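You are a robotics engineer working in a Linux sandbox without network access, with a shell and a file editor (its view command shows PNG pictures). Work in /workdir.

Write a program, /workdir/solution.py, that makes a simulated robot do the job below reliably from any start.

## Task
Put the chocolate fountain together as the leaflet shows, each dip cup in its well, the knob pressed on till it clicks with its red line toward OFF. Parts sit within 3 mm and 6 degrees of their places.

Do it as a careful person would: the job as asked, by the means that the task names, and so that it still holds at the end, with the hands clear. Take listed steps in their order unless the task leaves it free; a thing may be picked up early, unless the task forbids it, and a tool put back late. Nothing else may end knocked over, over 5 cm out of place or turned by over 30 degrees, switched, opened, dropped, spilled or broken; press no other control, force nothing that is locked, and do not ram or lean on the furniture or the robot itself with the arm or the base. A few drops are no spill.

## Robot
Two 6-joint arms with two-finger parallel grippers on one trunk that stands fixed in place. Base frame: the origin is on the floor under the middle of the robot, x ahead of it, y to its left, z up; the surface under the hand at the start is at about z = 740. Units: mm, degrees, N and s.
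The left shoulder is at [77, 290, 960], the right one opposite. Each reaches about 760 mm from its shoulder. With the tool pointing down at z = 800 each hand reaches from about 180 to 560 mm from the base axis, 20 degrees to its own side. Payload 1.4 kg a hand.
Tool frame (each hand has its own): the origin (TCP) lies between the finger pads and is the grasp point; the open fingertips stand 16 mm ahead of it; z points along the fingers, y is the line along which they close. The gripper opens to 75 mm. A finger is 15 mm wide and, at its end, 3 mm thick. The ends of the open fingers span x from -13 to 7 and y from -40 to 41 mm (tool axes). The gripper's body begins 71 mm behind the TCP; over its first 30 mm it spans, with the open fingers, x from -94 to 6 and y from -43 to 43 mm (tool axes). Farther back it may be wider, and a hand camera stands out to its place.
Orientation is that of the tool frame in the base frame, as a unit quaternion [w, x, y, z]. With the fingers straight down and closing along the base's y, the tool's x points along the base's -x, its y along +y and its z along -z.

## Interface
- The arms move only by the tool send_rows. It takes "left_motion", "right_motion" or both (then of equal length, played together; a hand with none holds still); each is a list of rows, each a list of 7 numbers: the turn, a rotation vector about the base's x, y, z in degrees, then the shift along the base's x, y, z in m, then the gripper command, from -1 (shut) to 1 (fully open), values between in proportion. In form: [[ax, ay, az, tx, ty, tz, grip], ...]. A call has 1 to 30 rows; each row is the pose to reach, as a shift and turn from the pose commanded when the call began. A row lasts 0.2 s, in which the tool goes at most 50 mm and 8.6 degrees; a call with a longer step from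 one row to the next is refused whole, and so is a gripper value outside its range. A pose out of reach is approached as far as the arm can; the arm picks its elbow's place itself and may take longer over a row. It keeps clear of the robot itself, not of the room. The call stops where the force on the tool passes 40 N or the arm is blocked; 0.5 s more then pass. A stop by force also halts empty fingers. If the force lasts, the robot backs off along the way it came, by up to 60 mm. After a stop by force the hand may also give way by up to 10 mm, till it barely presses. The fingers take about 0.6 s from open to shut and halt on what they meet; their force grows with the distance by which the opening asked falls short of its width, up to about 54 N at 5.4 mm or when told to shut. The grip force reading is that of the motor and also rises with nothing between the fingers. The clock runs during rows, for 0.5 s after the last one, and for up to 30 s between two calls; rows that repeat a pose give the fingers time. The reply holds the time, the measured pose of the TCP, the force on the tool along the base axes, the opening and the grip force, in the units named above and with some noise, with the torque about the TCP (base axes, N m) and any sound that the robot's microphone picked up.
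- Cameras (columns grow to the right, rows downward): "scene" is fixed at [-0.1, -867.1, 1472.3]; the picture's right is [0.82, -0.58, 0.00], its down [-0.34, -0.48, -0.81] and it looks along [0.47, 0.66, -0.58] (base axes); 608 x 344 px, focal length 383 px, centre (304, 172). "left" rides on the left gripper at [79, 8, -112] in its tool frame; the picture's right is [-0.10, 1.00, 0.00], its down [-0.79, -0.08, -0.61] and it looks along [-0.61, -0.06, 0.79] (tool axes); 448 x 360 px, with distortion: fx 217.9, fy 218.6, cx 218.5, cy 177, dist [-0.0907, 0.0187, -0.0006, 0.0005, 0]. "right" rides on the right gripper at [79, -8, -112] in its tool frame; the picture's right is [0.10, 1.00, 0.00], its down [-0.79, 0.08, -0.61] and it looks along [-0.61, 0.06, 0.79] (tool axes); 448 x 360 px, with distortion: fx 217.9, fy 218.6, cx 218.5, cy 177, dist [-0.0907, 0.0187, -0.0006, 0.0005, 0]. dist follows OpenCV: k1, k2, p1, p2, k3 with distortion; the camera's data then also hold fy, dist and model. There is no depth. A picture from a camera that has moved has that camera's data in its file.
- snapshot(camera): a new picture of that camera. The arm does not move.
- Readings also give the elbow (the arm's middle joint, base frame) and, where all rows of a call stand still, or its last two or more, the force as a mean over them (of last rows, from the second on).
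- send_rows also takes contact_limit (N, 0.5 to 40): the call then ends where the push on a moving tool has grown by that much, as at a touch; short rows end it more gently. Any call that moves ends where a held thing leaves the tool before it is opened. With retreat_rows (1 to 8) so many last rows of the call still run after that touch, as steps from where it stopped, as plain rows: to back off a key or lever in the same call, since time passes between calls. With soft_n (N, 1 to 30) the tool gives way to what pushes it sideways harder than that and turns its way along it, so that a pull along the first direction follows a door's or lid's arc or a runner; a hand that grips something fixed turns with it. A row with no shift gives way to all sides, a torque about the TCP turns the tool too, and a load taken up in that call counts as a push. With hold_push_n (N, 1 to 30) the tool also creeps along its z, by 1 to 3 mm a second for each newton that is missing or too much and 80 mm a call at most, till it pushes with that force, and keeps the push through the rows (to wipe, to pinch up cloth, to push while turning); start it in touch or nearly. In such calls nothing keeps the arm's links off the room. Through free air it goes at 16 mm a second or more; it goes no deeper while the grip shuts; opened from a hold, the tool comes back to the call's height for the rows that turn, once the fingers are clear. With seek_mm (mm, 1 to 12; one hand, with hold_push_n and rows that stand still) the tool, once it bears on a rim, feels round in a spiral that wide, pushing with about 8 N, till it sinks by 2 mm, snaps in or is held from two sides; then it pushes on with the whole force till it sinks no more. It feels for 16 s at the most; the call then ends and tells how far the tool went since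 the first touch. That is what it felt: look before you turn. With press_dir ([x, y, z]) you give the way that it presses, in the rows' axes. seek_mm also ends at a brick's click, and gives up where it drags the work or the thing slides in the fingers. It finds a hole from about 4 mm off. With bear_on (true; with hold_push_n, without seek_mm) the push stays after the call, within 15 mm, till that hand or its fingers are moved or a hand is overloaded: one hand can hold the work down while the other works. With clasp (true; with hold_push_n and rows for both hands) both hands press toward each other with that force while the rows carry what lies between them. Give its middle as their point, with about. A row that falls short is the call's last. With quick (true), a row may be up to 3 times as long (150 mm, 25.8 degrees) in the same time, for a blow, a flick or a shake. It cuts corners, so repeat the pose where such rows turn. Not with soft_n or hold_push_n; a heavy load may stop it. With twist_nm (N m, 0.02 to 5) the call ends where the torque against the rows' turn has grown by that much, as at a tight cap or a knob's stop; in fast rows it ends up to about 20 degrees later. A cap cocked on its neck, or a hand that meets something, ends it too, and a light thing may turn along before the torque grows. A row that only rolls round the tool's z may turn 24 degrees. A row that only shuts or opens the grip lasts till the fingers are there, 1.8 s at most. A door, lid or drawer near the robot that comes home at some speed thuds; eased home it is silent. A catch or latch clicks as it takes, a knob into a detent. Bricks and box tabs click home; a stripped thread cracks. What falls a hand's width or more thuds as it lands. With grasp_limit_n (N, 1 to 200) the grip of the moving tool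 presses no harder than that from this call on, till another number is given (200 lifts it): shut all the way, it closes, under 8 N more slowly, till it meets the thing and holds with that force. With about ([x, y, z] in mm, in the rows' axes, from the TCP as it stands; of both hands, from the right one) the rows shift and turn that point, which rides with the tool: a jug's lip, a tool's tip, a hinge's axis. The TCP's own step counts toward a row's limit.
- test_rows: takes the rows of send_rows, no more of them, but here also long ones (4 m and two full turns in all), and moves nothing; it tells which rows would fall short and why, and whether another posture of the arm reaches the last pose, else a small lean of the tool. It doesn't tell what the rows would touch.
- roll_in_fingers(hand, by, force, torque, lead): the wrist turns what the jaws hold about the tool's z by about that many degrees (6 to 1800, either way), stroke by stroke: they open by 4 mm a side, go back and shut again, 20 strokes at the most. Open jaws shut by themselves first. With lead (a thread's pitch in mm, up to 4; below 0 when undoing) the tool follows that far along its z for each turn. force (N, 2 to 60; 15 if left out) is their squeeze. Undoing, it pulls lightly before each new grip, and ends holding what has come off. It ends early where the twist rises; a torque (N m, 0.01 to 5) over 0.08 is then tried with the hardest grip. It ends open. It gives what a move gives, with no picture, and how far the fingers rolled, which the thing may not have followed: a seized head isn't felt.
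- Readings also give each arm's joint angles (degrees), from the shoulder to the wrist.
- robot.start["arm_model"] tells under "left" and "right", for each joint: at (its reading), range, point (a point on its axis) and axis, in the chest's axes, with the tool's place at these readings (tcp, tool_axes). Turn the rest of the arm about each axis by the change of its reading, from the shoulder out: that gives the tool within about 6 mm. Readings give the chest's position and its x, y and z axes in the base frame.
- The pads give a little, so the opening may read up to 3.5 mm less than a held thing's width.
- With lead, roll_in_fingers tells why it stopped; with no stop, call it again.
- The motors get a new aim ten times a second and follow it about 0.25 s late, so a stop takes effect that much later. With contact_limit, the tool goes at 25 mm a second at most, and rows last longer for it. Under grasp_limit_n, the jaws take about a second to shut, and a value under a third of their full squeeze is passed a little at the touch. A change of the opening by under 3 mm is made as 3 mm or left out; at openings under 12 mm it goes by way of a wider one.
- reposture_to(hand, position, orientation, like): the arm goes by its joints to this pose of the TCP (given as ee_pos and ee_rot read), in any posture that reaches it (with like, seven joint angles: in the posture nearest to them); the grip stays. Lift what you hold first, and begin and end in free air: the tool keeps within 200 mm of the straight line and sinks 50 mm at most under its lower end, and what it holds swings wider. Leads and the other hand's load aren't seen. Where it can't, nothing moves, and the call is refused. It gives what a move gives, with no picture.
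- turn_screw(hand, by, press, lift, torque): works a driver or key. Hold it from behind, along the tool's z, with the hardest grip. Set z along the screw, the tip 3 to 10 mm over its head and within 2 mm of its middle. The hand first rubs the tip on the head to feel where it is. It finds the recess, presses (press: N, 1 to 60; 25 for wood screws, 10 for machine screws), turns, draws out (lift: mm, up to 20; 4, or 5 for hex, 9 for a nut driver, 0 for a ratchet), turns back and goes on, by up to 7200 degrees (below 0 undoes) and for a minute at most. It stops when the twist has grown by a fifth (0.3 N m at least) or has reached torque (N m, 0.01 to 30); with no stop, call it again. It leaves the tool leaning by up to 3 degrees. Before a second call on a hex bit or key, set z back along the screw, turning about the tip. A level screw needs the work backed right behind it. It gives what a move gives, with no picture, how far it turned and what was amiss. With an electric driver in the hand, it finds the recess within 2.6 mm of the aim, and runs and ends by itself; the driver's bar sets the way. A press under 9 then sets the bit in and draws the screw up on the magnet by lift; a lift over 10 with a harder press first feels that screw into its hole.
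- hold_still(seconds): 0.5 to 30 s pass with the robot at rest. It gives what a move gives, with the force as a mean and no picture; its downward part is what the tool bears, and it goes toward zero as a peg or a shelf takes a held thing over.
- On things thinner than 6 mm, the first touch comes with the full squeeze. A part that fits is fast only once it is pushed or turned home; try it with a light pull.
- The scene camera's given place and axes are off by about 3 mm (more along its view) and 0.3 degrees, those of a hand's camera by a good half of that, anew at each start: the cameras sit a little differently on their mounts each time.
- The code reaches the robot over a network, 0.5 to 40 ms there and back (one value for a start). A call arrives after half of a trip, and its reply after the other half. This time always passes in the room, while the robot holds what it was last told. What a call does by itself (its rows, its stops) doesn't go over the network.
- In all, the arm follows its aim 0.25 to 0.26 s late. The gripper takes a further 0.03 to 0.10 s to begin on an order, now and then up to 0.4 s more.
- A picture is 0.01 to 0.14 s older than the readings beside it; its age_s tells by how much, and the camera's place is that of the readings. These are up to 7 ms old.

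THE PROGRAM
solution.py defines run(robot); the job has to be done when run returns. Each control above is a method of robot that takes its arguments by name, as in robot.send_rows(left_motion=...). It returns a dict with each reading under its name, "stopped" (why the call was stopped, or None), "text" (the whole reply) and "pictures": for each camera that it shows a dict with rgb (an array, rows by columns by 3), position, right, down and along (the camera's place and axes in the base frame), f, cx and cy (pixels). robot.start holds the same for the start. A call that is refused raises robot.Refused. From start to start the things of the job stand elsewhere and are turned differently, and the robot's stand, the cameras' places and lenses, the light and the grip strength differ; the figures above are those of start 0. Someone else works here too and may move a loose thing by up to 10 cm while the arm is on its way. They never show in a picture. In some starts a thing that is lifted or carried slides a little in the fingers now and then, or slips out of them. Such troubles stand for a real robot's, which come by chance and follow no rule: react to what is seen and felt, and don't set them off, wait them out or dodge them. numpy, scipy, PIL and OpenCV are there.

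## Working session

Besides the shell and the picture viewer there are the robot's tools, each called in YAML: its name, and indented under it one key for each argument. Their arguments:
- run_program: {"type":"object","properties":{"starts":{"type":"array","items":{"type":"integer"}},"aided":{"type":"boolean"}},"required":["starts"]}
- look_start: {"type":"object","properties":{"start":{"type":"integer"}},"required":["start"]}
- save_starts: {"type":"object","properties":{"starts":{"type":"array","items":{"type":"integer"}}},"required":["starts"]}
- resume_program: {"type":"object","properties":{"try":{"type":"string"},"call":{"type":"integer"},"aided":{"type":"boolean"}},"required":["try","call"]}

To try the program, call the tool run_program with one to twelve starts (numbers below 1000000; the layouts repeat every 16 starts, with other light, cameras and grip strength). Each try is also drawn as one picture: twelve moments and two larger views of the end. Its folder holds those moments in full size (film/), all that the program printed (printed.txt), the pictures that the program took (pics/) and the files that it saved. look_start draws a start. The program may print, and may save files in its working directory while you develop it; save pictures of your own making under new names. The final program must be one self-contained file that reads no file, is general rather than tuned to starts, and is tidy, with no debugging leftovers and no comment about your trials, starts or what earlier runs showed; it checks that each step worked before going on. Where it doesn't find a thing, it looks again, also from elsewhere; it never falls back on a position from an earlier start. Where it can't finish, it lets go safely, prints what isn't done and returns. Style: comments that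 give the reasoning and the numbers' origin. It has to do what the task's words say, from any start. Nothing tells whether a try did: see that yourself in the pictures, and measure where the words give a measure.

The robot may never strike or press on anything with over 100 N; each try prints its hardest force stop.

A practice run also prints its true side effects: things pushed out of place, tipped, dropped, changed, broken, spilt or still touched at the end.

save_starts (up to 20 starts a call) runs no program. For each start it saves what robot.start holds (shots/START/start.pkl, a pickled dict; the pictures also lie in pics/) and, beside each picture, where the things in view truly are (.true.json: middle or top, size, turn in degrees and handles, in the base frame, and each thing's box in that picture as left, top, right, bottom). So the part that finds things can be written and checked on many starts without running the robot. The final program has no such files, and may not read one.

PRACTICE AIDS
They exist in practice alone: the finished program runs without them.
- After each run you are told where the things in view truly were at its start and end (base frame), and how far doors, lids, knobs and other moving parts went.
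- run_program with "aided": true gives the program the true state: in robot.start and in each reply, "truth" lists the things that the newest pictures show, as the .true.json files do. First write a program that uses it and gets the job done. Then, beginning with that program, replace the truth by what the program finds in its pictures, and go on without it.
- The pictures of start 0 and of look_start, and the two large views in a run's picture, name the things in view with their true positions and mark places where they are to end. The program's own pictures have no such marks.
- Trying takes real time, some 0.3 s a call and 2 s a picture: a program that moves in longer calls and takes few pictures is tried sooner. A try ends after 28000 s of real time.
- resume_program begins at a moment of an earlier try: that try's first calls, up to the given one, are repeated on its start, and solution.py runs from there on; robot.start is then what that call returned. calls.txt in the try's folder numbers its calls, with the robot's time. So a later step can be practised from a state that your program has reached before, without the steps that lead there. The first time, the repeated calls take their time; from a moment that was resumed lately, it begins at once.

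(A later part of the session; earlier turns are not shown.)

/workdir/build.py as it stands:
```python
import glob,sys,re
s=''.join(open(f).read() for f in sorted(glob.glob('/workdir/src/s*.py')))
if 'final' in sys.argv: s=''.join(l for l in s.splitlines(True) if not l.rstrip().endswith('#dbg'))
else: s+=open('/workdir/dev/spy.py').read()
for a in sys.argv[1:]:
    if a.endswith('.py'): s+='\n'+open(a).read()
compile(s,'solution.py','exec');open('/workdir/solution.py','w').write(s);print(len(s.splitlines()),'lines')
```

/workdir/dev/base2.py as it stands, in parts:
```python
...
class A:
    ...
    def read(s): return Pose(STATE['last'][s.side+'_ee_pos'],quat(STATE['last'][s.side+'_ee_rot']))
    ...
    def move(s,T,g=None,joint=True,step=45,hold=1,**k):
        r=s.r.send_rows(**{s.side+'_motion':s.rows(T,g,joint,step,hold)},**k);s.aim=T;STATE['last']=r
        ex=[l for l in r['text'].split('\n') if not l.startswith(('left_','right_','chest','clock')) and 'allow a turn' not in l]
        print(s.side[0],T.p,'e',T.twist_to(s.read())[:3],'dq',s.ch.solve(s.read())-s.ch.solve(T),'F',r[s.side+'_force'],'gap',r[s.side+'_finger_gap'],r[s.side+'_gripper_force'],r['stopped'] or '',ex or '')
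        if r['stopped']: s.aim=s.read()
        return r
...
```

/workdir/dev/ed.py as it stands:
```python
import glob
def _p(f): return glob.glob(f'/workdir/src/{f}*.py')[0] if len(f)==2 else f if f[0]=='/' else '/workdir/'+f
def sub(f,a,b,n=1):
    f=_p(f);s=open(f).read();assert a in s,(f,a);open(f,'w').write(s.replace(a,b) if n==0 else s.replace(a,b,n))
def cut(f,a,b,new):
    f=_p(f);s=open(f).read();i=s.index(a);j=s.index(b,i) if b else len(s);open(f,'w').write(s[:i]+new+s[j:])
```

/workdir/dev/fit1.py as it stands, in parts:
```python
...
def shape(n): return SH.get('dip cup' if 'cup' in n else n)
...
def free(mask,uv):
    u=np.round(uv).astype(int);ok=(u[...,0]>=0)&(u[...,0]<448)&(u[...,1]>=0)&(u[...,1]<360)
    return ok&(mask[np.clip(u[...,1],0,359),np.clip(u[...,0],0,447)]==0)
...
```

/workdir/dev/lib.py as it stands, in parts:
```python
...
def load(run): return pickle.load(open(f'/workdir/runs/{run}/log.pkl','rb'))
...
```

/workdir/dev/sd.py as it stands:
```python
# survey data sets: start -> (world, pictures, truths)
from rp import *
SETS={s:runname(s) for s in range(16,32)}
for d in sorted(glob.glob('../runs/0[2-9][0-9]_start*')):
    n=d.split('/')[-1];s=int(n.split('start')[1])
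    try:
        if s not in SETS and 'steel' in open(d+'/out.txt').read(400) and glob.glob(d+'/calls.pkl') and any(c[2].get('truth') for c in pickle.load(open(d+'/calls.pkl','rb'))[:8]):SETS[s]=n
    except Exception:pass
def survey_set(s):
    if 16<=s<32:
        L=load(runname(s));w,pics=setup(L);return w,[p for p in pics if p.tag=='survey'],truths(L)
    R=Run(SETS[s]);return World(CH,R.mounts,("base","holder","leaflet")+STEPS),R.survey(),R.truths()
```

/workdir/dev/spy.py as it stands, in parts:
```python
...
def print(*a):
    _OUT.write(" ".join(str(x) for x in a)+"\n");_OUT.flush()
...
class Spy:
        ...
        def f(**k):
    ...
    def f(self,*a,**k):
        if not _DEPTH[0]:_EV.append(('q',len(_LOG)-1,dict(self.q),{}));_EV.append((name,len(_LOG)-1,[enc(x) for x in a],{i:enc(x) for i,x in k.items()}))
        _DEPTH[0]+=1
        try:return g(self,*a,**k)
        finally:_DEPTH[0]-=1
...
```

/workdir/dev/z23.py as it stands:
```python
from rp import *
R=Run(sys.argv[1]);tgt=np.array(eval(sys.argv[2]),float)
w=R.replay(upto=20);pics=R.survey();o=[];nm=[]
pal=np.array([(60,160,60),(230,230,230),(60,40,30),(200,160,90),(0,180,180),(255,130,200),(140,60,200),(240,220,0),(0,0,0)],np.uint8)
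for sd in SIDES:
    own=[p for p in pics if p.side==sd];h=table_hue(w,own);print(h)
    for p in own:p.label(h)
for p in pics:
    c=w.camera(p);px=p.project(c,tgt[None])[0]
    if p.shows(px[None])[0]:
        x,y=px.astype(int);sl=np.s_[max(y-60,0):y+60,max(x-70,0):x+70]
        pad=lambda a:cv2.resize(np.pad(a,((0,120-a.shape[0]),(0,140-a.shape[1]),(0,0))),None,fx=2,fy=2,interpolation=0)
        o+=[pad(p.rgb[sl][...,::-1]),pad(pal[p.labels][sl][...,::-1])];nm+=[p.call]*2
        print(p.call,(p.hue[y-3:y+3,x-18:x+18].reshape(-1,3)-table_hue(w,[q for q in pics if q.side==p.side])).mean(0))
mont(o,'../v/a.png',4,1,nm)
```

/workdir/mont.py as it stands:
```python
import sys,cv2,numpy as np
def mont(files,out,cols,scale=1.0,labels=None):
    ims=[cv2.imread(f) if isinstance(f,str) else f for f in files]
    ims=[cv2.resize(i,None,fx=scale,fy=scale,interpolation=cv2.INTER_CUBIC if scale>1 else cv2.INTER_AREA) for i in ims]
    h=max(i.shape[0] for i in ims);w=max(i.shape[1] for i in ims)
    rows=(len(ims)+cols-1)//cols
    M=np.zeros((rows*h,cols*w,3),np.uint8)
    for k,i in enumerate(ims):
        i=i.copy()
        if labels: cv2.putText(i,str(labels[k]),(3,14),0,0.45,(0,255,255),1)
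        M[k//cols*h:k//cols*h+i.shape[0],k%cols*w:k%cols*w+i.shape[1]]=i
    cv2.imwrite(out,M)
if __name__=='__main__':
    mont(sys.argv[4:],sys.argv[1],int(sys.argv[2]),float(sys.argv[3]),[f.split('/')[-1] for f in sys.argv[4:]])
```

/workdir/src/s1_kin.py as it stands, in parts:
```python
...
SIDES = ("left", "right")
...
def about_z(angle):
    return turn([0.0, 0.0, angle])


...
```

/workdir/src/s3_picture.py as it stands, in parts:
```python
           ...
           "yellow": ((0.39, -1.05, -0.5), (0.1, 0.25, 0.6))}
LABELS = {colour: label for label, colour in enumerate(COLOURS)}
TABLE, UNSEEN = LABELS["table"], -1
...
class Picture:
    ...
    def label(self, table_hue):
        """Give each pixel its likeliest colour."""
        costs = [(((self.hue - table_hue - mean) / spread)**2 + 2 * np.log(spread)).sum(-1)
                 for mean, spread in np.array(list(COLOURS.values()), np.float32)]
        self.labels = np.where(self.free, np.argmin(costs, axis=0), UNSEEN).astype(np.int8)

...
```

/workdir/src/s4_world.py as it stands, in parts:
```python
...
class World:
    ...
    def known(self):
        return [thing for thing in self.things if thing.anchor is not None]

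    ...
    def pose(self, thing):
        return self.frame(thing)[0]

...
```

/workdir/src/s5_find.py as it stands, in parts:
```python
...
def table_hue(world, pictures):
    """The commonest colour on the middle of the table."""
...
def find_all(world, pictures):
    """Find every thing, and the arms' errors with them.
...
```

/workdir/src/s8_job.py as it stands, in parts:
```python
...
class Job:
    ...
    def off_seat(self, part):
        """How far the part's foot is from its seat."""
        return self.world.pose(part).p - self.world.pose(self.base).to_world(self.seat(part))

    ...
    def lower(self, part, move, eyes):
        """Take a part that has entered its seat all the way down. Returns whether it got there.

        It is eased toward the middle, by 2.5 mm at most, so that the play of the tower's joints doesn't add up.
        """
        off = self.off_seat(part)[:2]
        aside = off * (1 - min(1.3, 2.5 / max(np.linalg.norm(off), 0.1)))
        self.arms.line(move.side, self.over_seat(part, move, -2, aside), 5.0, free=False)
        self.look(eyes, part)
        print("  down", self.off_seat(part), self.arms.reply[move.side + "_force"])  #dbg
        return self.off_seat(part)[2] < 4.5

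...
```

View /workdir/v/a.png

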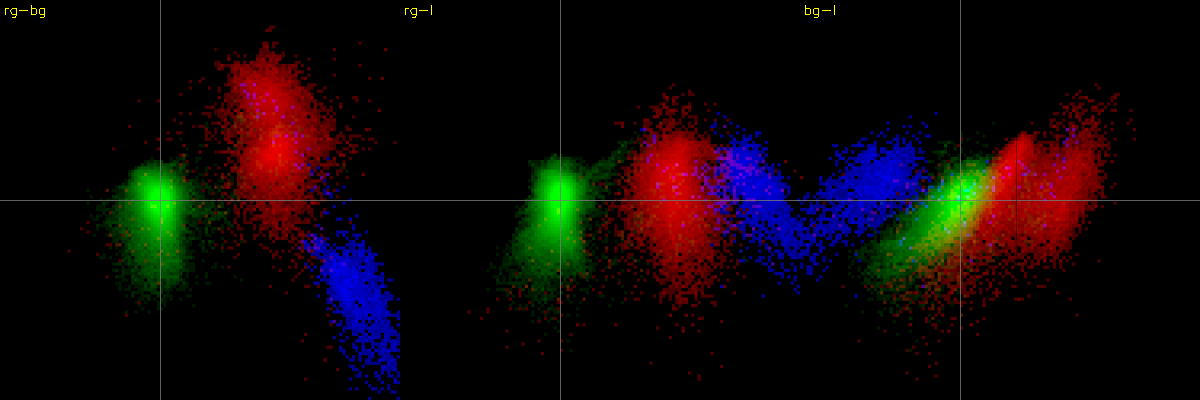

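```bash
cd /workdir/dev; export OMP_NUM_THREADS=1 OPENBLAS_NUM_THREADS=1; cat > /tmp/e.py <<'E'
from ed import *
sub('s3','''        """Give each pixel its likeliest colour."""
        costs = [(((self.hue - table_hue - mean) / spread)**2 + 2 * np.log(spread)).sum(-1)
''','''        """Give each pixel its likeliest colour, against the table's around it: a lamp may tint a part of the table."""
        hue = (self.hue - table_hue).astype(np.float32)
        for _ in range(2):
            warmth, paleness = hue[..., 0] - hue[..., 1], hue[..., 0] + hue[..., 1]
            weights = (self.free * np.exp(-(warmth / 0.25)**2 - (paleness / 0.12)**2))[..., None]
            sums = cv2.GaussianBlur(np.dstack([weights * hue, weights])[::4, ::4], (0, 0), 5.0)
            hue -= cv2.resize(sums[..., :3] / (sums[..., 3:] + 0.05), self.free.shape[::-1]) * np.float32(LOCAL)
        costs = [(((hue - mean) / spread)**2 + 2 * np.log(spread)).sum(-1)
''')
sub('s3','LABELS = {','LOCAL = [1, 1, 0]  #dbg\nLABELS = {')
E
PYTHONPATH=. python3 /tmp/e.py; cat > t17.py <<'E'
from sd import *
import lib,re
def job(a):
    s,loc=a;lib.LOCAL=loc
    w,pics,T=survey_set(s);f=io.StringIO()
    for sd in SIDES:
        own=[p for p in pics if p.side==sd];h=table_hue(w,own)
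        for p in own:p.label(h)
    with contextlib.redirect_stdout(f):find_all(w,pics)
    L=f.getvalue().splitlines();i=max(k for k,l in enumerate(L) if l.startswith('base'));sup=sorted((float(l.split()[-1]),l.split()[0]) for l in L[i:] if not l.startswith('steel'))
    bad=[]
    for n,P in T:
        if n in('auger',):continue
        e=min([np.linalg.norm((w.pose(t).p-P.p)[:2]) for t in w.known() if t.name==n]+[999])
        if e>(45 if n=='leaflet' else 20):bad.append((n,int(e)))
    return s,loc,sup,bad
if __name__=='__main__':
    from multiprocessing import Pool
    locs=eval(sys.argv[1]);S=[int(a) for a in sys.argv[2:]] or sorted(SETS)
    R=Pool(2).map(job,[(s,l) for s in S for l in locs],1)
    for l in locs:
        r=[x for x in R if x[1]==l];print(l,'mean %.3f'%np.mean([v for x in r for v,_ in x[2]]),'weakest',sorted((x[2][0][0],x[2][0][1],x[0]) for x in r)[:10],'bad',[(x[0],x[3]) for x in r if x[3]])
E
time python3 t17.py "[[0,0,0],[1,1,0],[1,1,1]]" 67 3 20 33 46 65
```

```text
[0, 0, 0] mean 0.893 weakest [(0.1, 'basin', 67), (0.12, 'medium', 33), (0.19, 'medium', 65), (0.39, 'purple', 20), (0.53, 'holder', 46), (0.54, 'purple', 3)] bad [(67, [('large tier', 999)])]
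[1, 1, 0] mean 0.908 weakest [(0.16, 'medium', 65), (0.26, 'purple', 33), (0.43, 'pink', 20), (0.51, 'leaflet', 46), (0.56, 'purple', 3), (0.57, 'leaflet', 67)] bad []
[1, 1, 1] mean 0.857 weakest [(0.09, 'medium', 33), (0.14, 'medium', 65), (0.27, 'long', 67), (0.34, 'long', 3), (0.45, 'long', 46), (0.45, 'pink', 20)] bad [(33, [('base', 25), ('medium tier', 35), ('short sleeve', 28), ('small tier', 36), ('pink cup', 39), ('teal cup', 45), ('yellow cup', 36), ('purple cup', 72), ('holder', 37)])]
real	1m32.865s
user	2m59.827s
sys	0m0.935s
```

```bash
cd /workdir/dev; export OMP_NUM_THREADS=1 OPENBLAS_NUM_THREADS=1; python3 z23.py 035_start65 "(298,-221,750)" >/dev/null; cp ../v/a.png ../v/b.png; time python3 t17.py "[[1,1,0]]"
```

```text
[1, 1, 0] mean 0.942 weakest [(0.16, 'medium', 65), (0.25, 'long', 34), (0.26, 'purple', 33), (0.26, 'yellow', 47), (0.28, 'purple', 5), (0.29, 'pink', 44), (0.3, 'long', 18), (0.32, 'long', 41), (0.32, 'medium', 17), (0.32, 'yellow', 31)] bad []
real	3m38.355s
user	7m10.408s
sys	0m2.339s
```

View /workdir/v/b.png

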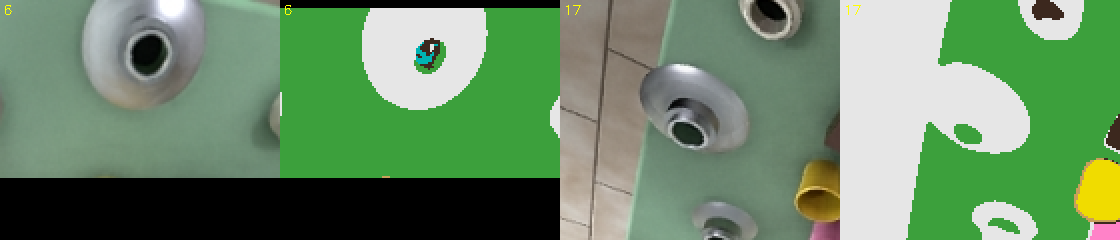

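```bash
cd /workdir; for s in 64 68 71; do echo == $s; sed -n '/^@ 5/,$p' runs/035_start$s/out.txt | grep -A1 -B1 -E "^  down" | grep -v '^--' | sed -e 's/ *#[0-9]* //' -e 's/rest.*| \(.*\)nudge.*seat/\1 seat/' -e 's/  down.*//' | tr -d '\n' | sed 's/check \(.[^a-z]*\)/check \1\n/g' | sed 's/  */ /g' | cut -c1-170; done
```

```text
== 64
l0.74 base 0.80 basin 0.65/196 seat [-1.1 0.8 0.1] lean 0.1 | err [-1.2 0.9 0.1] tilt 0 check 0.94 [-1.2 1.4 1.1] 0.4
l0.84 base 1.00 long s 0.83/83 seat [0.2 0.1 0.3] lean 0.1 | err [0.1 0.2 0.3] tilt 1 check 0.87 [ 1. -0.5 -1.4] 0.4
l0.83 base 0.89 large 0.78/110 seat [0.3 0.4 0.4] lean 0.2 | err [-0.8 0.5 0.4] tilt 0 check 0.93 [ 0.6 0.3 -0.1] 0.4
l0.86 base 0.90 short 0.83/75 seat [ 1. -0.4 0.6] lean 0.5 | err [-0.2 -0.4 0.6] tilt 1 check 0.92 [ 0.9 -0.9 -0.2] 0.6
r0.76 base 0.87 medium 0.72/112 seat [ 0.6 1.4 -0.2] lean 0.3 | err [-0.5 0.4 -0.2] tilt 0 check 0.8 [ 0.6 0.3 -0.7] 0.1
l0.76 base 0.00 short 0.84/71 seat [1. 0.1 0.6] lean 0.5 | err [-1.1 0.1 0.6] tilt 1 check 0.87 [ 1.5 -0.4 -0.1] 0.5
r0.85 base 0.00 small 0.77/103 seat [ 1.6 0.8 -0.1] lean 0.5 | err [-0.5 0.6 -0.1] tilt 1 check 0.84 [ 1.1 0.1 -0.4] 0.0
r0.85 base 0.00 crown 0.90/80 seat [-0. 0.8 0.9] lean 0.4 | err [3. 1. 0.9] tilt 0 check 0.82 [-0.4 -0. 1.1] 0.3
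== 68
l0.78 base 0.81 basin 0.71/192 seat [-0.7 0.2 -0.1] lean 0.1 | err [-0.8 0.2 -0.1] tilt 0 check 0.81 [-1. 0.9 1. ] 0.1
l0.81 base 0.86 long s 0.81/80 seat [ 0.4 -0.2 0.4] lean 0.3 | err [-0.6 0.7 0.4] tilt 1 check 0.92 [ 0.6 -0.2 -0.7] 0.1
l0.83 base 0.96 large 0.79/121 seat [ 0.3 -0.7 0.1] lean 0.3 | err [-0.7 0.4 0.1] tilt 0 check 0.88 [-0.2 -0.4 -0. ] 0.4
l0.79 base 0.81 short 0.79/78 seat [ 0.8 -1.2 0.3] lean 0.1 | err [-0.3 0.8 0.3] tilt 0 check 0.86 [ 0.6 -1. -0.1] 0.1
r0.81 base 0.00 medium 0.76/114 seat [ 0.7 0.8 -0.3] lean 0.6 | err [-1.5 0.7 -0.3] tilt 0 check 0.89 [ 0.6 -0.3 -0.3] 0.1
l0.77 base 0.00 short 0.79/70 seat [ 0.9 -0.8 0.4] lean 0.3 | err [-1.4 1.1 0.4] tilt 1 check 0.88 [ 1.5 -1.3 -0.7] 0.9
r0.78 base 0.00 small 0.70/110 seat [ 1.8 1.2 -0.5] lean 0.8 | err [-1.4 2. -0.5] tilt 0 check 0.87 [ 0.4 -0.3 0. ] 0.7
r0.87 base 0.00 crown 0.95/80 seat [1.3 0.6 0.6] lean 0.7 | err [-0.9 1.4 -0.4] tilt 2 check 0.92 [1.6 0.4 0.3] 0.7
== 71
l0.80 base 0.83 basin 0.75/181 seat [-0.8 0.7 -0. ] lean 0.2 | err [-1.1 1.4 -0. ] tilt 0 check 0.89 [-1.2 1.2 1. ] 0.0
l0.80 base 0.73 long s 1.00/46 seat [-0.9 0.2 1.1] lean 0.4 | err [-1. 0.9 0.1] tilt 1 check 0.86 [-0.1 -0.2 0.3] 0.4
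l0.81 base 1.00 large 0.83/113 seat [ 1. -0.8 -0. ] lean 0.5 | err [-0.5 0.9 -0. ] tilt 0 check 0.9 [ 0.6 -0.5 -0.5] 0.4
l0.82 base 0.91 short 0.75/70 seat [ 1.4 -0.7 0.4] lean 0.3 | err [-1.1 0.8 0.4] tilt 1 check 0.88 [ 1. -0.8 0.2] 0.5
l0.85 base 0.90 medium 0.82/109 seat [ 1.4 -0.8 0. ] lean 0.9 | err [-1.2 0.8 0. ] tilt 0 check 0.88 [ 0.9 -1. 0. ] 0.3
l0.83 base 0.00 short 0.84/75 seat [ 1.3 -0.7 1.1] lean 0.4 | err [-1.1 0.8 1.1] tilt 1 check 0.91 [ 2.2 -1.4 -0.3] 0.2
r0.79 base 0.00 small 0.76/104 seat [ 1.5 1.5 -0.2] lean 1.0 | err [-0.9 1.9 -0.2] tilt 0 check 0.72 [ 1.3 0.2 -0.6] 0.6
l0.80 base 0.00 crown 0.97/79 seat [ 0.1 -0. 0.9] lean 0.4 | err [-0.3 1.8 0.9] tilt 1 check 0.83 [0.2 0. 0.4] 0.9
```

```bash
cd /workdir/dev; export OMP_NUM_THREADS=1 OPENBLAS_NUM_THREADS=1; python3 - <<'E'
from ed import *
sub('s3','LOCAL = [1, 1, 0]  #dbg\n','')
sub('s3','''            sums = cv2.GaussianBlur(np.dstack([weights * hue, weights])[::4, ::4], (0, 0), 5.0)
            hue -= cv2.resize(sums[..., :3] / (sums[..., 3:] + 0.05), self.free.shape[::-1]) * np.float32(LOCAL)
''','''            sums = cv2.GaussianBlur(np.dstack([weights * hue[..., :2], weights])[::4, ::4], (0, 0), 5.0)
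            hue[..., :2] -= cv2.resize(sums[..., :2] / (sums[..., 2:] + 0.05), self.free.shape[::-1])
''')
E
cat > z26.py <<'E'
from lib import *
import re
num=lambda s:np.array([float(x) for x in s.split()])
rows=collections.defaultdict(list)
for d in sorted(sum((glob.glob('../runs/%s_*'%a) for a in sys.argv[1:]),[])):
    L=pickle.load(open(d+'/calls.pkl','rb'));B=[t for c in L for t in c[2].get('truth') or [] if t['name']=='fountain base'][-1];RB=about_z(B['yaw']+90)
    for blk in re.split(r'^@ ',open(d+'/out.txt').read(),flags=re.M)[1:]:
        k=int(blk.split()[0]);m=re.findall(r'plan \S+ (\w+) \[([^\]]*)\]',blk);dips=re.findall(r'dip \[([^\]]*)\] \[([^\]]*)\] \[([^\]]*)\]',blk)
        if not m or len(dips)!=1 or 'UNABLE' in blk:continue
        H=about_z(num(m[-1][1])[2]);dn=re.findall(r'err \[([^\]]*)\].*\n  down \[([^\]]*)\]',blk)
        if not dn:continue
        pre=re.findall(r'err \[([^\]]*)\].*\n  dip',blk)
        if not pre:continue
        rows['cup' if k<5 else k].append(np.r_[(num(dips[0][1])@H)[:2],(num(dips[0][2])@H)[:2],(num(dn[0][1])@H)[:2],((RB@num(pre[0]))@H)[:2],((RB@num(dn[0][0]))@H)[:2],(RB@num(dn[0][0]))[:2]])
print('ahead,left: before dip | after dip | down | err before | err down | err down (world)')
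for k,v in rows.items():print('%4s'%k,len(v),np.round(np.mean(v,0),1),np.round(np.std(v,0),1))
E
python3 z26.py 035; python3 z26.py 033
```

```text
ahead,left: before dip | after dip | down | err before | err down | err down (world)
 cup 28 [-0.4 -0.1 -0.4  0.2  0.6  0.1 -0.6  0.3 -0.2  0.1 -0.1 -0.1] [0.9 0.6 0.7 0.6 0.7 0.5 0.9 0.5 0.8 0.5 0.9 0.5]
   5 8 [-2.   0.5 -1.4  0.3 -1.   0.1 -1.2  0.2 -1.3  0.3 -0.9  0.8] [0.6 0.4 0.5 0.4 0.2 0.2 0.6 0.5 0.4 0.4 0.3 0.6]
   6 8 [ 0.2  0.2  0.2 -0.3  0.3  0.1  0.3  0.4  0.1  0.2  0.2  0.2] [0.7 0.8 0.5 0.4 0.5 0.2 0.8 0.2 1.  0.4 0.8 0.6]
   7 6 [-0.9  0.2 -0.6 -0.1  0.5 -0.2 -0.9  0.  -0.6 -0.  -0.5  0.3] [0.6 0.7 0.5 0.3 0.4 0.4 0.8 0.5 0.8 0.5 0.6 0.7]
   8 5 [ 0.5 -0.1  0.5  0.1  1.3 -0.1 -0.6  0.4 -0.5  0.1 -0.4  0.2] [0.5 0.3 0.7 0.7 0.3 0.4 0.7 0.4 0.5 0.3 0.4 0.5]
   9 6 [-1.  -0.2  0.2 -0.3  0.6 -0.1 -1.1  0.5 -0.8  0.5 -0.9  0.6] [0.7 0.6 0.7 0.1 0.9 0.5 0.7 0.8 0.8 0.8 0.7 0.8]
  10 6 [ 0.1 -0.5  1.3 -0.1  0.9 -0.2 -0.3  0.4 -0.5  0.4 -0.4  0.6] [0.5 0.3 0.4 0.3 0.4 0.5 0.7 0.7 1.  0.7 0.8 0.9]
  11 6 [-0.5 -0.1  0.3 -0.6  1.3 -0.  -0.7  1.1 -0.3  1.  -0.9  0.6] [0.7 0.4 0.7 0.7 1.  0.1 0.9 1.1 1.  1.1 0.8 1.2]
  13 7 [-0.6  0.2 -0.1  0.   0.9  0.1  0.2  0.7  0.3  0.6  0.2  0.7] [0.4 0.3 0.3 0.3 0.7 0.3 1.5 0.7 1.3 0.9 1.3 0.7]
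ahead,left: before dip | after dip | down | err before | err down | err down (world)
 cup 23 [-0.5  0.  -0.5 -0.2  0.6 -0.   0.3 -0.2  0.8 -0.2  0.9  0. ] [0.7 0.5 0.6 0.4 0.5 0.5 1.2 0.5 1.2 0.6 1.2 0.5]
   5 6 [-2.1  0.5 -1.   0.1 -0.8  0.2 -1.   0.4 -0.6  0.4 -0.2  0.6] [0.7 0.7 0.5 0.4 0.4 0.2 0.5 1.  0.6 0.8 0.8 0.8]
   6 4 [ 0.2  0.3  0.3 -0.5  0.7  0.2  1.4  0.6  1.2  0.5  1.2 -0.2] [1.1 0.4 0.1 0.6 0.7 0.2 0.7 0.5 0.7 0.7 0.7 0.8]
   7 5 [-0.4  0.4  0.1  0.1  0.4  0.  -0.   0.6  0.1  0.5  0.4  0.3] [1.2 0.4 0.5 0.3 0.8 0.4 0.5 0.6 0.6 0.7 0.9 0.3]
   8 5 [-0.1  0.2  0.6 -0.   1.3  0.3  0.8  0.4  0.9  0.5  0.8  0.2] [0.7 0.8 0.5 0.3 0.7 0.2 1.1 0.6 1.2 0.5 1.3 0.6]
   9 6 [-0.7 -0.6 -0.1 -0.3  0.5  0.1 -0.2  0.4 -0.2  0.5 -0.3  0.7] [0.5 0.4 0.8 0.6 0.6 0.4 0.8 0.8 1.1 0.6 1.  0.5]
  10 5 [-0.1 -0.5  0.8  0.4  1.1  0.2  0.1  0.5  0.1  0.6  0.   0.5] [0.1 0.7 0.3 0.3 0.7 0.3 0.9 0.2 1.  0.5 0.9 0.7]
  11 5 [-0.6 -0.5  0.   0.   0.6 -0.1 -0.4  0.7 -0.2  0.4 -0.2  0.4] [0.8 0.8 0.8 0.2 1.  0.2 1.3 0.7 0.7 0.7 0.9 0.6]
  13 4 [-0.5  0.3  0.3 -0.1  1.2  0.   0.5  0.9  0.4  0.9  0.3  0.7] [0.5 0.7 0.4 0.5 0.7 0.3 1.  0.7 1.5 0.8 1.5 1. ]
```

```bash
cd /workdir/dev; python3 - <<'E'
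from ed import *
sub('s8','''        It is eased toward the middle, by 2.5 mm at most, so that the play of the tower's joints doesn't add up.
        """
        off = self.off_seat(part)[:2]
        aside = off * (1 - min(1.3, 2.5 / max(np.linalg.norm(off), 0.1)))
''','''        It is eased toward the middle, by 2.5 mm at most, so that the play of the tower's joints doesn't add up.
        As it lands the soft wrist gives, which pushes it 1.4 mm ahead; the aim is back by that much.
        """
        off, ahead = self.off_seat(part)[:2], about_z(move.leave_heading)[:2, 0]
        aside = off * (1 - min(1.3, 2.5 / max(np.linalg.norm(off), 0.1))) - 1.4 * ahead
''')
E
cd ..; python3 build.py
```

```text
2131 lines
```

run_program:
  starts: [67,66,69,70,72,73,74,76]
  aided: true

```text
start 67: the program ran to its end; ended at 664 s after 437 calls; force stops 0; side effects: none; picture: runs/036_start67/film.png
truly, at the start (base frame, mm): fountain base middle [498.0, 71.0, 777.0], turned -93.0 degrees; fountain basin middle [384.0, 367.0, 769.0], turned -159.0 degrees; long tower sleeve middle [349.0, 193.0, 762.0], turned 84.0 degrees; large fountain tier middle [579.0, 399.0, 756.0], turned -86.0 degrees; short tower sleeve middle [701.0, 274.0, 755.0], turned 157.0 degrees; medium fountain tier middle [327.0, -196.0, 756.0], turned -34.0 degrees; short tower sleeve middle [324.0, -27.0, 755.0], turned -67.0 degrees; small fountain tier middle [371.0, -447.0, 756.0], turned 114.0 degrees; fountain auger middle [644.0, -285.0, 864.0], turned -102.0 degrees; fountain crown middle [283.0, 99.0, 753.0], turned -56.0 degrees; pink dip cup middle [569.0, -434.0, 763.0], turned -94.0 degrees; teal dip cup middle [358.0, -318.0, 763.0], turned -104.0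 degrees; yellow dip cup middle [451.0, -237.0, 763.0], turned 34.0 degrees; purple dip cup middle [537.0, -277.0, 763.0], turned -133.0 degrees; control knob middle [532.0, -133.0, 749.0], turned -77.0 degrees; auger holder middle [644.0, -285.0, 770.0], turned -102.0 degrees
truly, at the end (base frame, mm): fountain base middle [498.0, 71.0, 777.0], turned -93.0 degrees; fountain basin middle [515.0, 70.0, 835.0], turned 163.0 degrees; large fountain tier middle [516.0, 70.0, 908.0], turned -136.0 degrees; short tower sleeve middle [516.0, 70.0, 977.0], turned 164.0 degrees; medium fountain tier middle [516.0, 70.0, 954.0], turned -2.0 degrees; small fountain tier middle [517.0, 71.0, 1000.0], turned -166.0 degrees; fountain auger middle [515.0, 70.0, 922.0], turned -65.0 degrees; fountain crown middle [517.0, 71.0, 1021.0], turned -6.0 degrees; purple dip cup middle [531.0, -49.0, 775.0], turned -108.0 degrees

start 66: the program ran to its end; ended at 667 s after 439 calls; force stops 0; side effects: none; picture: runs/036_start66/film.png
truly, at the start (base frame, mm): fountain base middle [525.0, 80.0, 777.0], turned -90.0 degrees; fountain basin middle [424.0, 385.0, 769.0], turned -85.0 degrees; long tower sleeve middle [553.0, 297.0, 762.0], turned -106.0 degrees; large fountain tier middle [617.0, 441.0, 756.0], turned 97.0 degrees; short tower sleeve middle [677.0, 203.0, 755.0], turned -1.0 degrees; medium fountain tier middle [383.0, -154.0, 756.0], turned 110.0 degrees; short tower sleeve middle [375.0, -14.0, 755.0], turned 134.0 degrees; small fountain tier middle [417.0, -274.0, 756.0], turned 92.0 degrees; fountain auger middle [558.0, -310.0, 864.0], turned -102.0 degrees; fountain crown middle [374.0, 210.0, 753.0], turned -58.0 degrees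; pink dip cup middle [426.0, -403.0, 763.0], turned 83.0 degrees; teal dip cup middle [498.0, -172.0, 763.0], turned 85.0 degrees; yellow dip cup middle [551.0, -410.0, 763.0], turned -8.0 degrees; purple dip cup middle [662.0, -75.0, 763.0], turned 21.0 degrees; control knob middle [675.0, 55.0, 749.0], turned 46.0 degrees; auger holder middle [558.0, -310.0, 770.0], turned -102.0 degrees
truly, at the end (base frame, mm): fountain base middle [525.0, 80.0, 777.0], turned -90.0 degrees; fountain basin middle [543.0, 80.0, 835.0], turned -125.0 degrees; large fountain tier middle [543.0, 79.0, 908.0], turned 58.0 degrees; medium fountain tier middle [544.0, 79.0, 954.0], turned 136.0 degrees; short tower sleeve middle [544.0, 79.0, 977.0], turned 155.0 degrees; small fountain tier middle [544.0, 78.0, 1000.0], turned 132.0 degrees; fountain auger middle [544.0, 79.0, 922.0], turned -64.0 degrees; fountain crown middle [543.0, 78.0, 1021.0], turned -39.0 degrees; pink dip cup middle [486.0, 199.0, 775.0], turned 148.0 degrees; teal dip cup middle [566.0, 198.0, 775.0], turned 121.0 degrees; yellow dip cup middle [485.0, -38.0, 775.0], turned 33.0 degrees; purple dip cup middle [565.0, -38.0, 775.0], turned 28.0 degrees; control knob middle [459.0, 80.0, 775.0], turned -91.0 degrees; auger holder middle [556.0, -310.0, 770.0], turned -102.0 degrees

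start 69: the program ran to its end; ended at 563 s after 393 calls; force stops 0; side effects: none; picture: runs/036_start69/film.png
truly, at the start (base frame, mm): fountain base middle [506.0, -70.0, 777.0], turned -90.0 degrees; fountain basin middle [375.0, 205.0, 769.0], turned 100.0 degrees; long tower sleeve middle [566.0, 150.0, 762.0], turned -68.0 degrees; large fountain tier middle [752.0, 290.0, 756.0], turned 6.0 degrees; short tower sleeve middle [392.0, 362.0, 755.0], turned -152.0 degrees; medium fountain tier middle [330.0, -339.0, 756.0], turned -10.0 degrees; short tower sleeve middle [357.0, -174.0, 755.0], turned 140.0 degrees; small fountain tier middle [366.0, -528.0, 756.0], turned 140.0 degrees; fountain auger middle [604.0, -447.0, 864.0], turned -104.0 degrees; fountain crown middle [326.0, 68.0, 753.0], turned -21.0 degrees; pink dip cup middle [493.0, -421.0, 763.0], turned -21.0 degrees; teal dip cup middle [466.0, -535.0, 763.0], turned -168.0 degrees; yellow dip cup middle [438.0, -337.0, 763.0], turned -137.0 degrees; purple dip cup middle [552.0, -298.0, 763.0], turned 39.0 degrees; control knob middle [339.0, -52.0, 749.0], turned -25.0 degrees; auger holder middle [604.0, -447.0, 770.0], turned -104.0 degrees
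truly, at the end (base frame, mm): fountain base middle [506.0, -70.0, 777.0], turned -90.0 degrees; fountain basin middle [524.0, -70.0, 835.0], turned 68.0 degrees; large fountain tier middle [524.0, -70.0, 908.0], turned -14.0 degrees; short tower sleeve middle [525.0, -70.0, 977.0], turned 117.0 degrees; medium fountain tier middle [525.0, -70.0, 954.0], turned 65.0 degrees; small fountain tier middle [525.0, -70.0, 1000.0], turned -155.0 degrees; fountain auger middle [525.0, -69.0, 922.0], turned -61.0 degrees; fountain crown middle [525.0, -70.0, 1021.0], turned -50.0 degrees; pink dip cup middle [467.0, 48.0, 775.0], turned 37.0 degrees; teal dip cup middle [546.0, 48.0, 775.0], turned -102.0 degrees; yellow dip cup middle [465.0, -187.0, 775.0], turned -115.0 degrees; purple dip cup middle [544.0, -188.0, 775.0], turned 52.0 degrees; control knob middle [440.0, -69.0, 775.0], turned -89.0 degrees; auger holder middle [602.0, -447.0, 770.0], turned -104.0 degrees

start 70: the program ran to its end; ended at 616 s after 414 calls; force stops 0; side effects: none; picture: runs/036_start70/film.png
truly, at the start (base frame, mm): fountain base middle [563.0, -4.0, 777.0], turned 91.0 degrees; fountain basin middle [493.0, 361.0, 769.0], turned 122.0 degrees; long tower sleeve middle [490.0, 210.0, 762.0], turned -94.0 degrees; large fountain tier middle [680.0, 279.0, 756.0], turned -180.0 degrees; short tower sleeve middle [424.0, 181.0, 755.0], turned 13.0 degrees; medium fountain tier middle [420.0, -258.0, 756.0], turned -90.0 degrees; short tower sleeve middle [424.0, -98.0, 755.0], turned 85.0 degrees; small fountain tier middle [461.0, -388.0, 756.0], turned -179.0 degrees; fountain auger middle [651.0, -392.0, 864.0], turned -88.0 degrees; fountain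 crown middle [349.0, 159.0, 753.0], turned -107.0 degrees; pink dip cup middle [561.0, -387.0, 763.0], turned -82.0 degrees; teal dip cup middle [456.0, -505.0, 763.0], turned -2.0 degrees; yellow dip cup middle [522.0, -267.0, 763.0], turned -126.0 degrees; purple dip cup middle [618.0, -229.0, 763.0], turned 104.0 degrees; control knob middle [389.0, -154.0, 749.0], turned -4.0 degrees
truly, at the end (base frame, mm): fountain base middle [563.0, -4.0, 777.0], turned 91.0 degrees; fountain basin middle [546.0, -4.0, 835.0], turned 82.0 degrees; long tower sleeve middle [545.0, -5.0, 878.0], turned -115.0 degrees; large fountain tier middle [546.0, -5.0, 908.0], turned 150.0 degrees; short tower sleeve middle [546.0, -5.0, 931.0], turned 7.0 degrees; medium fountain tier middle [546.0, -5.0, 954.0], turned -66.0 degrees; short tower sleeve middle [545.0, -6.0, 977.0], turned 87.0 degrees; small fountain tier middle [545.0, -6.0, 1000.0], turned -136.0 degrees; fountain auger middle [545.0, -5.0, 922.0], turned -47.0 degrees; fountain crown middle [544.0, -6.0, 1021.0], turned -133.0 degrees; pink dip cup middle [607.0, -121.0, 775.0], turned -54.0 degrees; teal dip cup middle [526.0, -122.0, 775.0], turned 46.0 degrees; control knob middle [629.0, -2.0, 775.0], turned 98.0 degrees

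start 72: the program ran to its end; ended at 656 s after 425 calls; force stops 0; side effects: none; picture: runs/036_start72/film.png
truly, at the start (base frame, mm): fountain base middle [492.0, 100.0, 777.0], turned -91.0 degrees; fountain basin middle [404.0, 399.0, 769.0], turned -118.0 degrees; long tower sleeve middle [293.0, 108.0, 762.0], turned -96.0 degrees; large fountain tier middle [664.0, 353.0, 756.0], turned 10.0 degrees; short tower sleeve middle [536.0, 552.0, 755.0], turned 1.0 degrees; medium fountain tier middle [316.0, -119.0, 756.0], turned 68.0 degrees; short tower sleeve middle [299.0, 3.0, 755.0], turned -81.0 degrees; small fountain tier middle [340.0, -304.0, 756.0], turned 59.0 degrees; fountain auger middle [519.0, -242.0, 864.0], turned -90.0 degrees; fountain crown middle [338.0, 232.0, 753.0], turned 142.0 degrees; pink dip cup middle [438.0, -458.0, 763.0], turned 20.0 degrees; teal dip cup middle [672.0, -254.0, 763.0], turned -142.0 degrees; yellow dip cup middle [543.0, -372.0, 763.0], turned -130.0 degrees; purple dip cup middle [565.0, -121.0, 763.0], turned 80.0 degrees; control knob middle [358.0, 99.0, 749.0], turned -98.0 degrees; auger holder middle [519.0, -242.0, 770.0], turned -90.0 degrees
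truly, at the end (base frame, mm): fountain base middle [492.0, 100.0, 777.0], turned -91.0 degrees; fountain basin middle [511.0, 100.0, 835.0], turned -158.0 degrees; large fountain tier middle [511.0, 100.0, 908.0], turned -24.0 degrees; short tower sleeve middle [511.0, 100.0, 977.0], turned -50.0 degrees; medium fountain tier middle [511.0, 100.0, 954.0], turned 92.0 degrees; small fountain tier middle [512.0, 100.0, 1000.0], turned 53.0 degrees; fountain auger middle [512.0, 100.0, 922.0], turned -64.0 degrees; fountain crown middle [512.0, 100.0, 1021.0], turned 169.0 degrees; pink dip cup middle [454.0, 219.0, 775.0], turned 94.0 degrees; yellow dip cup middle [451.0, -17.0, 775.0], turned -85.0 degrees; purple dip cup middle [530.0, -18.0, 775.0], turned 92.0 degrees; control knob middle [426.0, 101.0, 775.0], turned -92.0 degrees; auger holder middle [517.0, -239.0, 770.0], turned -90.0 degrees

start 73: the program ran to its end; ended at 646 s after 434 calls; force stops 0; side effects: none; picture: runs/036_start73/film.png
truly, at the start (base frame, mm): fountain base middle [505.0, -94.0, 777.0], turned -91.0 degrees; fountain basin middle [345.0, 321.0, 769.0], turned -94.0 degrees; long tower sleeve middle [441.0, 164.0, 762.0], turned -115.0 degrees; large fountain tier middle [592.0, 268.0, 756.0], turned 167.0 degrees; short tower sleeve middle [358.0, 120.0, 755.0], turned 61.0 degrees; medium fountain tier middle [334.0, -244.0, 756.0], turned -172.0 degrees; short tower sleeve middle [565.0, -348.0, 755.0], turned -68.0 degrees; small fountain tier middle [689.0, -502.0, 756.0], turned -18.0 degrees; fountain auger middle [675.0, -386.0, 864.0], turned -80.0 degrees; fountain crown middle [470.0, 259.0, 753.0], turned -92.0 degrees; pink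 dip cup middle [460.0, -519.0, 763.0], turned 63.0 degrees; teal dip cup middle [374.0, -530.0, 763.0], turned -69.0 degrees; yellow dip cup middle [470.0, -315.0, 763.0], turned -101.0 degrees; purple dip cup middle [420.0, -420.0, 763.0], turned -12.0 degrees; control knob middle [294.0, -14.0, 749.0], turned -144.0 degrees
truly, at the end (base frame, mm): fountain base middle [505.0, -94.0, 777.0], turned -91.0 degrees; fountain basin middle [523.0, -94.0, 835.0], turned -174.0 degrees; large fountain tier middle [523.0, -94.0, 908.0], turned 146.0 degrees; medium fountain tier middle [524.0, -94.0, 954.0], turned 170.0 degrees; short tower sleeve middle [524.0, -94.0, 977.0], turned -40.0 degrees; small fountain tier middle [524.0, -95.0, 1000.0], turned 20.0 degrees; fountain auger middle [523.0, -93.0, 922.0], turned -51.0 degrees; fountain crown middle [524.0, -95.0, 1021.0], turned -127.0 degrees; pink dip cup middle [468.0, 25.0, 775.0], turned 131.0 degrees; yellow dip cup middle [464.0, -211.0, 775.0], turned -87.0 degrees; purple dip cup middle [542.0, -213.0, 775.0], turned 17.0 degrees; control knob middle [439.0, -93.0, 775.0], turned -92.0 degrees

start 74: the program ran to its end; ended at 536 s after 356 calls; force stops 0; side effects: none; picture: runs/036_start74/film.png
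truly, at the start (base frame, mm): fountain base middle [500.0, 19.0, 777.0], turned -86.0 degrees; fountain basin middle [371.0, 361.0, 769.0], turned 24.0 degrees; long tower sleeve middle [529.0, 226.0, 762.0], turned -98.0 degrees; large fountain tier middle [628.0, 413.0, 756.0], turned -172.0 degrees; short tower sleeve middle [604.0, 264.0, 755.0], turned -12.0 degrees; medium fountain tier middle [398.0, -227.0, 756.0], turned -140.0 degrees; short tower sleeve middle [331.0, 7.0, 755.0], turned -63.0 degrees; small fountain tier middle [362.0, -371.0, 756.0], turned 93.0 degrees; fountain auger middle [587.0, -292.0, 864.0], turned -88.0 degrees; fountain crown middle [352.0, 141.0, 753.0], turned -79.0 degrees; pink dip cup middle [732.0, -294.0, 763.0], turned -168.0 degrees; teal dip cup middle [507.0, -387.0, 763.0], turned 99.0 degrees; yellow dip cup middle [643.0, -393.0, 763.0], turned 79.0 degrees; purple dip cup middle [571.0, -195.0, 763.0], turned -88.0 degrees; control knob middle [343.0, -127.0, 749.0], turned -84.0 degrees; auger holder middle [587.0, -292.0, 770.0], turned -88.0 degrees
truly, at the end (base frame, mm): fountain base middle [500.0, 19.0, 777.0], turned -86.0 degrees; fountain basin middle [518.0, 21.0, 835.0], turned -19.0 degrees; large fountain tier middle [518.0, 20.0, 908.0], turned 145.0 degrees; medium fountain tier middle [518.0, 21.0, 954.0], turned -113.0 degrees; short tower sleeve middle [518.0, 20.0, 977.0], turned -44.0 degrees; small fountain tier middle [518.0, 20.0, 1000.0], turned 177.0 degrees; fountain auger middle [519.0, 21.0, 922.0], turned -54.0 degrees; fountain crown middle [518.0, 19.0, 1021.0], turned -89.0 degrees; pink dip cup middle [452.0, 133.0, 775.0], turned -171.0 degrees; yellow dip cup middle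 [469.0, -101.0, 775.0], turned 107.0 degrees; purple dip cup middle [549.0, -96.0, 775.0], turned -77.0 degrees; control knob middle [434.0, 14.0, 775.0], turned -86.0 degrees; auger holder middle [585.0, -293.0, 770.0], turned -88.0 degrees

start 76: the program ran to its end; ended at 575 s after 413 calls; force stops 0; side effects: none; picture: runs/036_start76/film.png
truly, at the start (base frame, mm): fountain base middle [489.0, -104.0, 777.0], turned -92.0 degrees; fountain basin middle [376.0, 250.0, 769.0], turned 164.0 degrees; long tower sleeve middle [517.0, 122.0, 762.0], turned -78.0 degrees; large fountain tier middle [656.0, 259.0, 756.0], turned 63.0 degrees; short tower sleeve middle [623.0, 121.0, 755.0], turned -180.0 degrees; medium fountain tier middle [524.0, -336.0, 756.0], turned -93.0 degrees; short tower sleeve middle [336.0, -261.0, 755.0], turned 24.0 degrees; small fountain tier middle [344.0, -470.0, 756.0], turned 14.0 degrees; fountain auger middle [582.0, -469.0, 864.0], turned -92.0 degrees; fountain crown middle [341.0, -113.0, 753.0], turned 21.0 degrees; pink dip cup middle [382.0, -596.0, 763.0], turned -85.0 degrees; teal dip cup middle [745.0, -422.0, 763.0], turned 24.0 degrees; yellow dip cup middle [475.0, -584.0, 763.0], turned -1.0 degrees; purple dip cup middle [419.0, -343.0, 763.0], turned -24.0 degrees; control knob middle [620.0, -98.0, 749.0], turned -105.0 degrees; auger holder middle [582.0, -469.0, 770.0], turned -92.0 degrees
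truly, at the end (base frame, mm): fountain base middle [489.0, -104.0, 777.0], turned -92.0 degrees; fountain basin middle [507.0, -105.0, 835.0], turned 131.0 degrees; large fountain tier middle [507.0, -106.0, 908.0], turned 24.0 degrees; medium fountain tier middle [506.0, -106.0, 954.0], turned -65.0 degrees; short tower sleeve middle [506.0, -106.0, 977.0], turned -1.0 degrees; small fountain tier middle [506.0, -106.0, 1000.0], turned 77.0 degrees; fountain auger middle [508.0, -106.0, 922.0], turned -52.0 degrees; fountain crown middle [506.0, -107.0, 1021.0], turned -1.0 degrees; pink dip cup middle [454.0, 15.0, 775.0], turned 4.0 degrees; teal dip cup middle [534.0, 12.0, 775.0], turned 20.0 degrees; yellow dip cup middle [445.0, -220.0, 775.0], turned 45.0 degrees; purple dip cup middle [525.0, -223.0, 775.0], turned -7.0 degrees; control knob middle [423.0, -102.0, 775.0], turned -93.0 degrees; auger holder middle [580.0, -469.0, 770.0], turned -92.0 degrees
```

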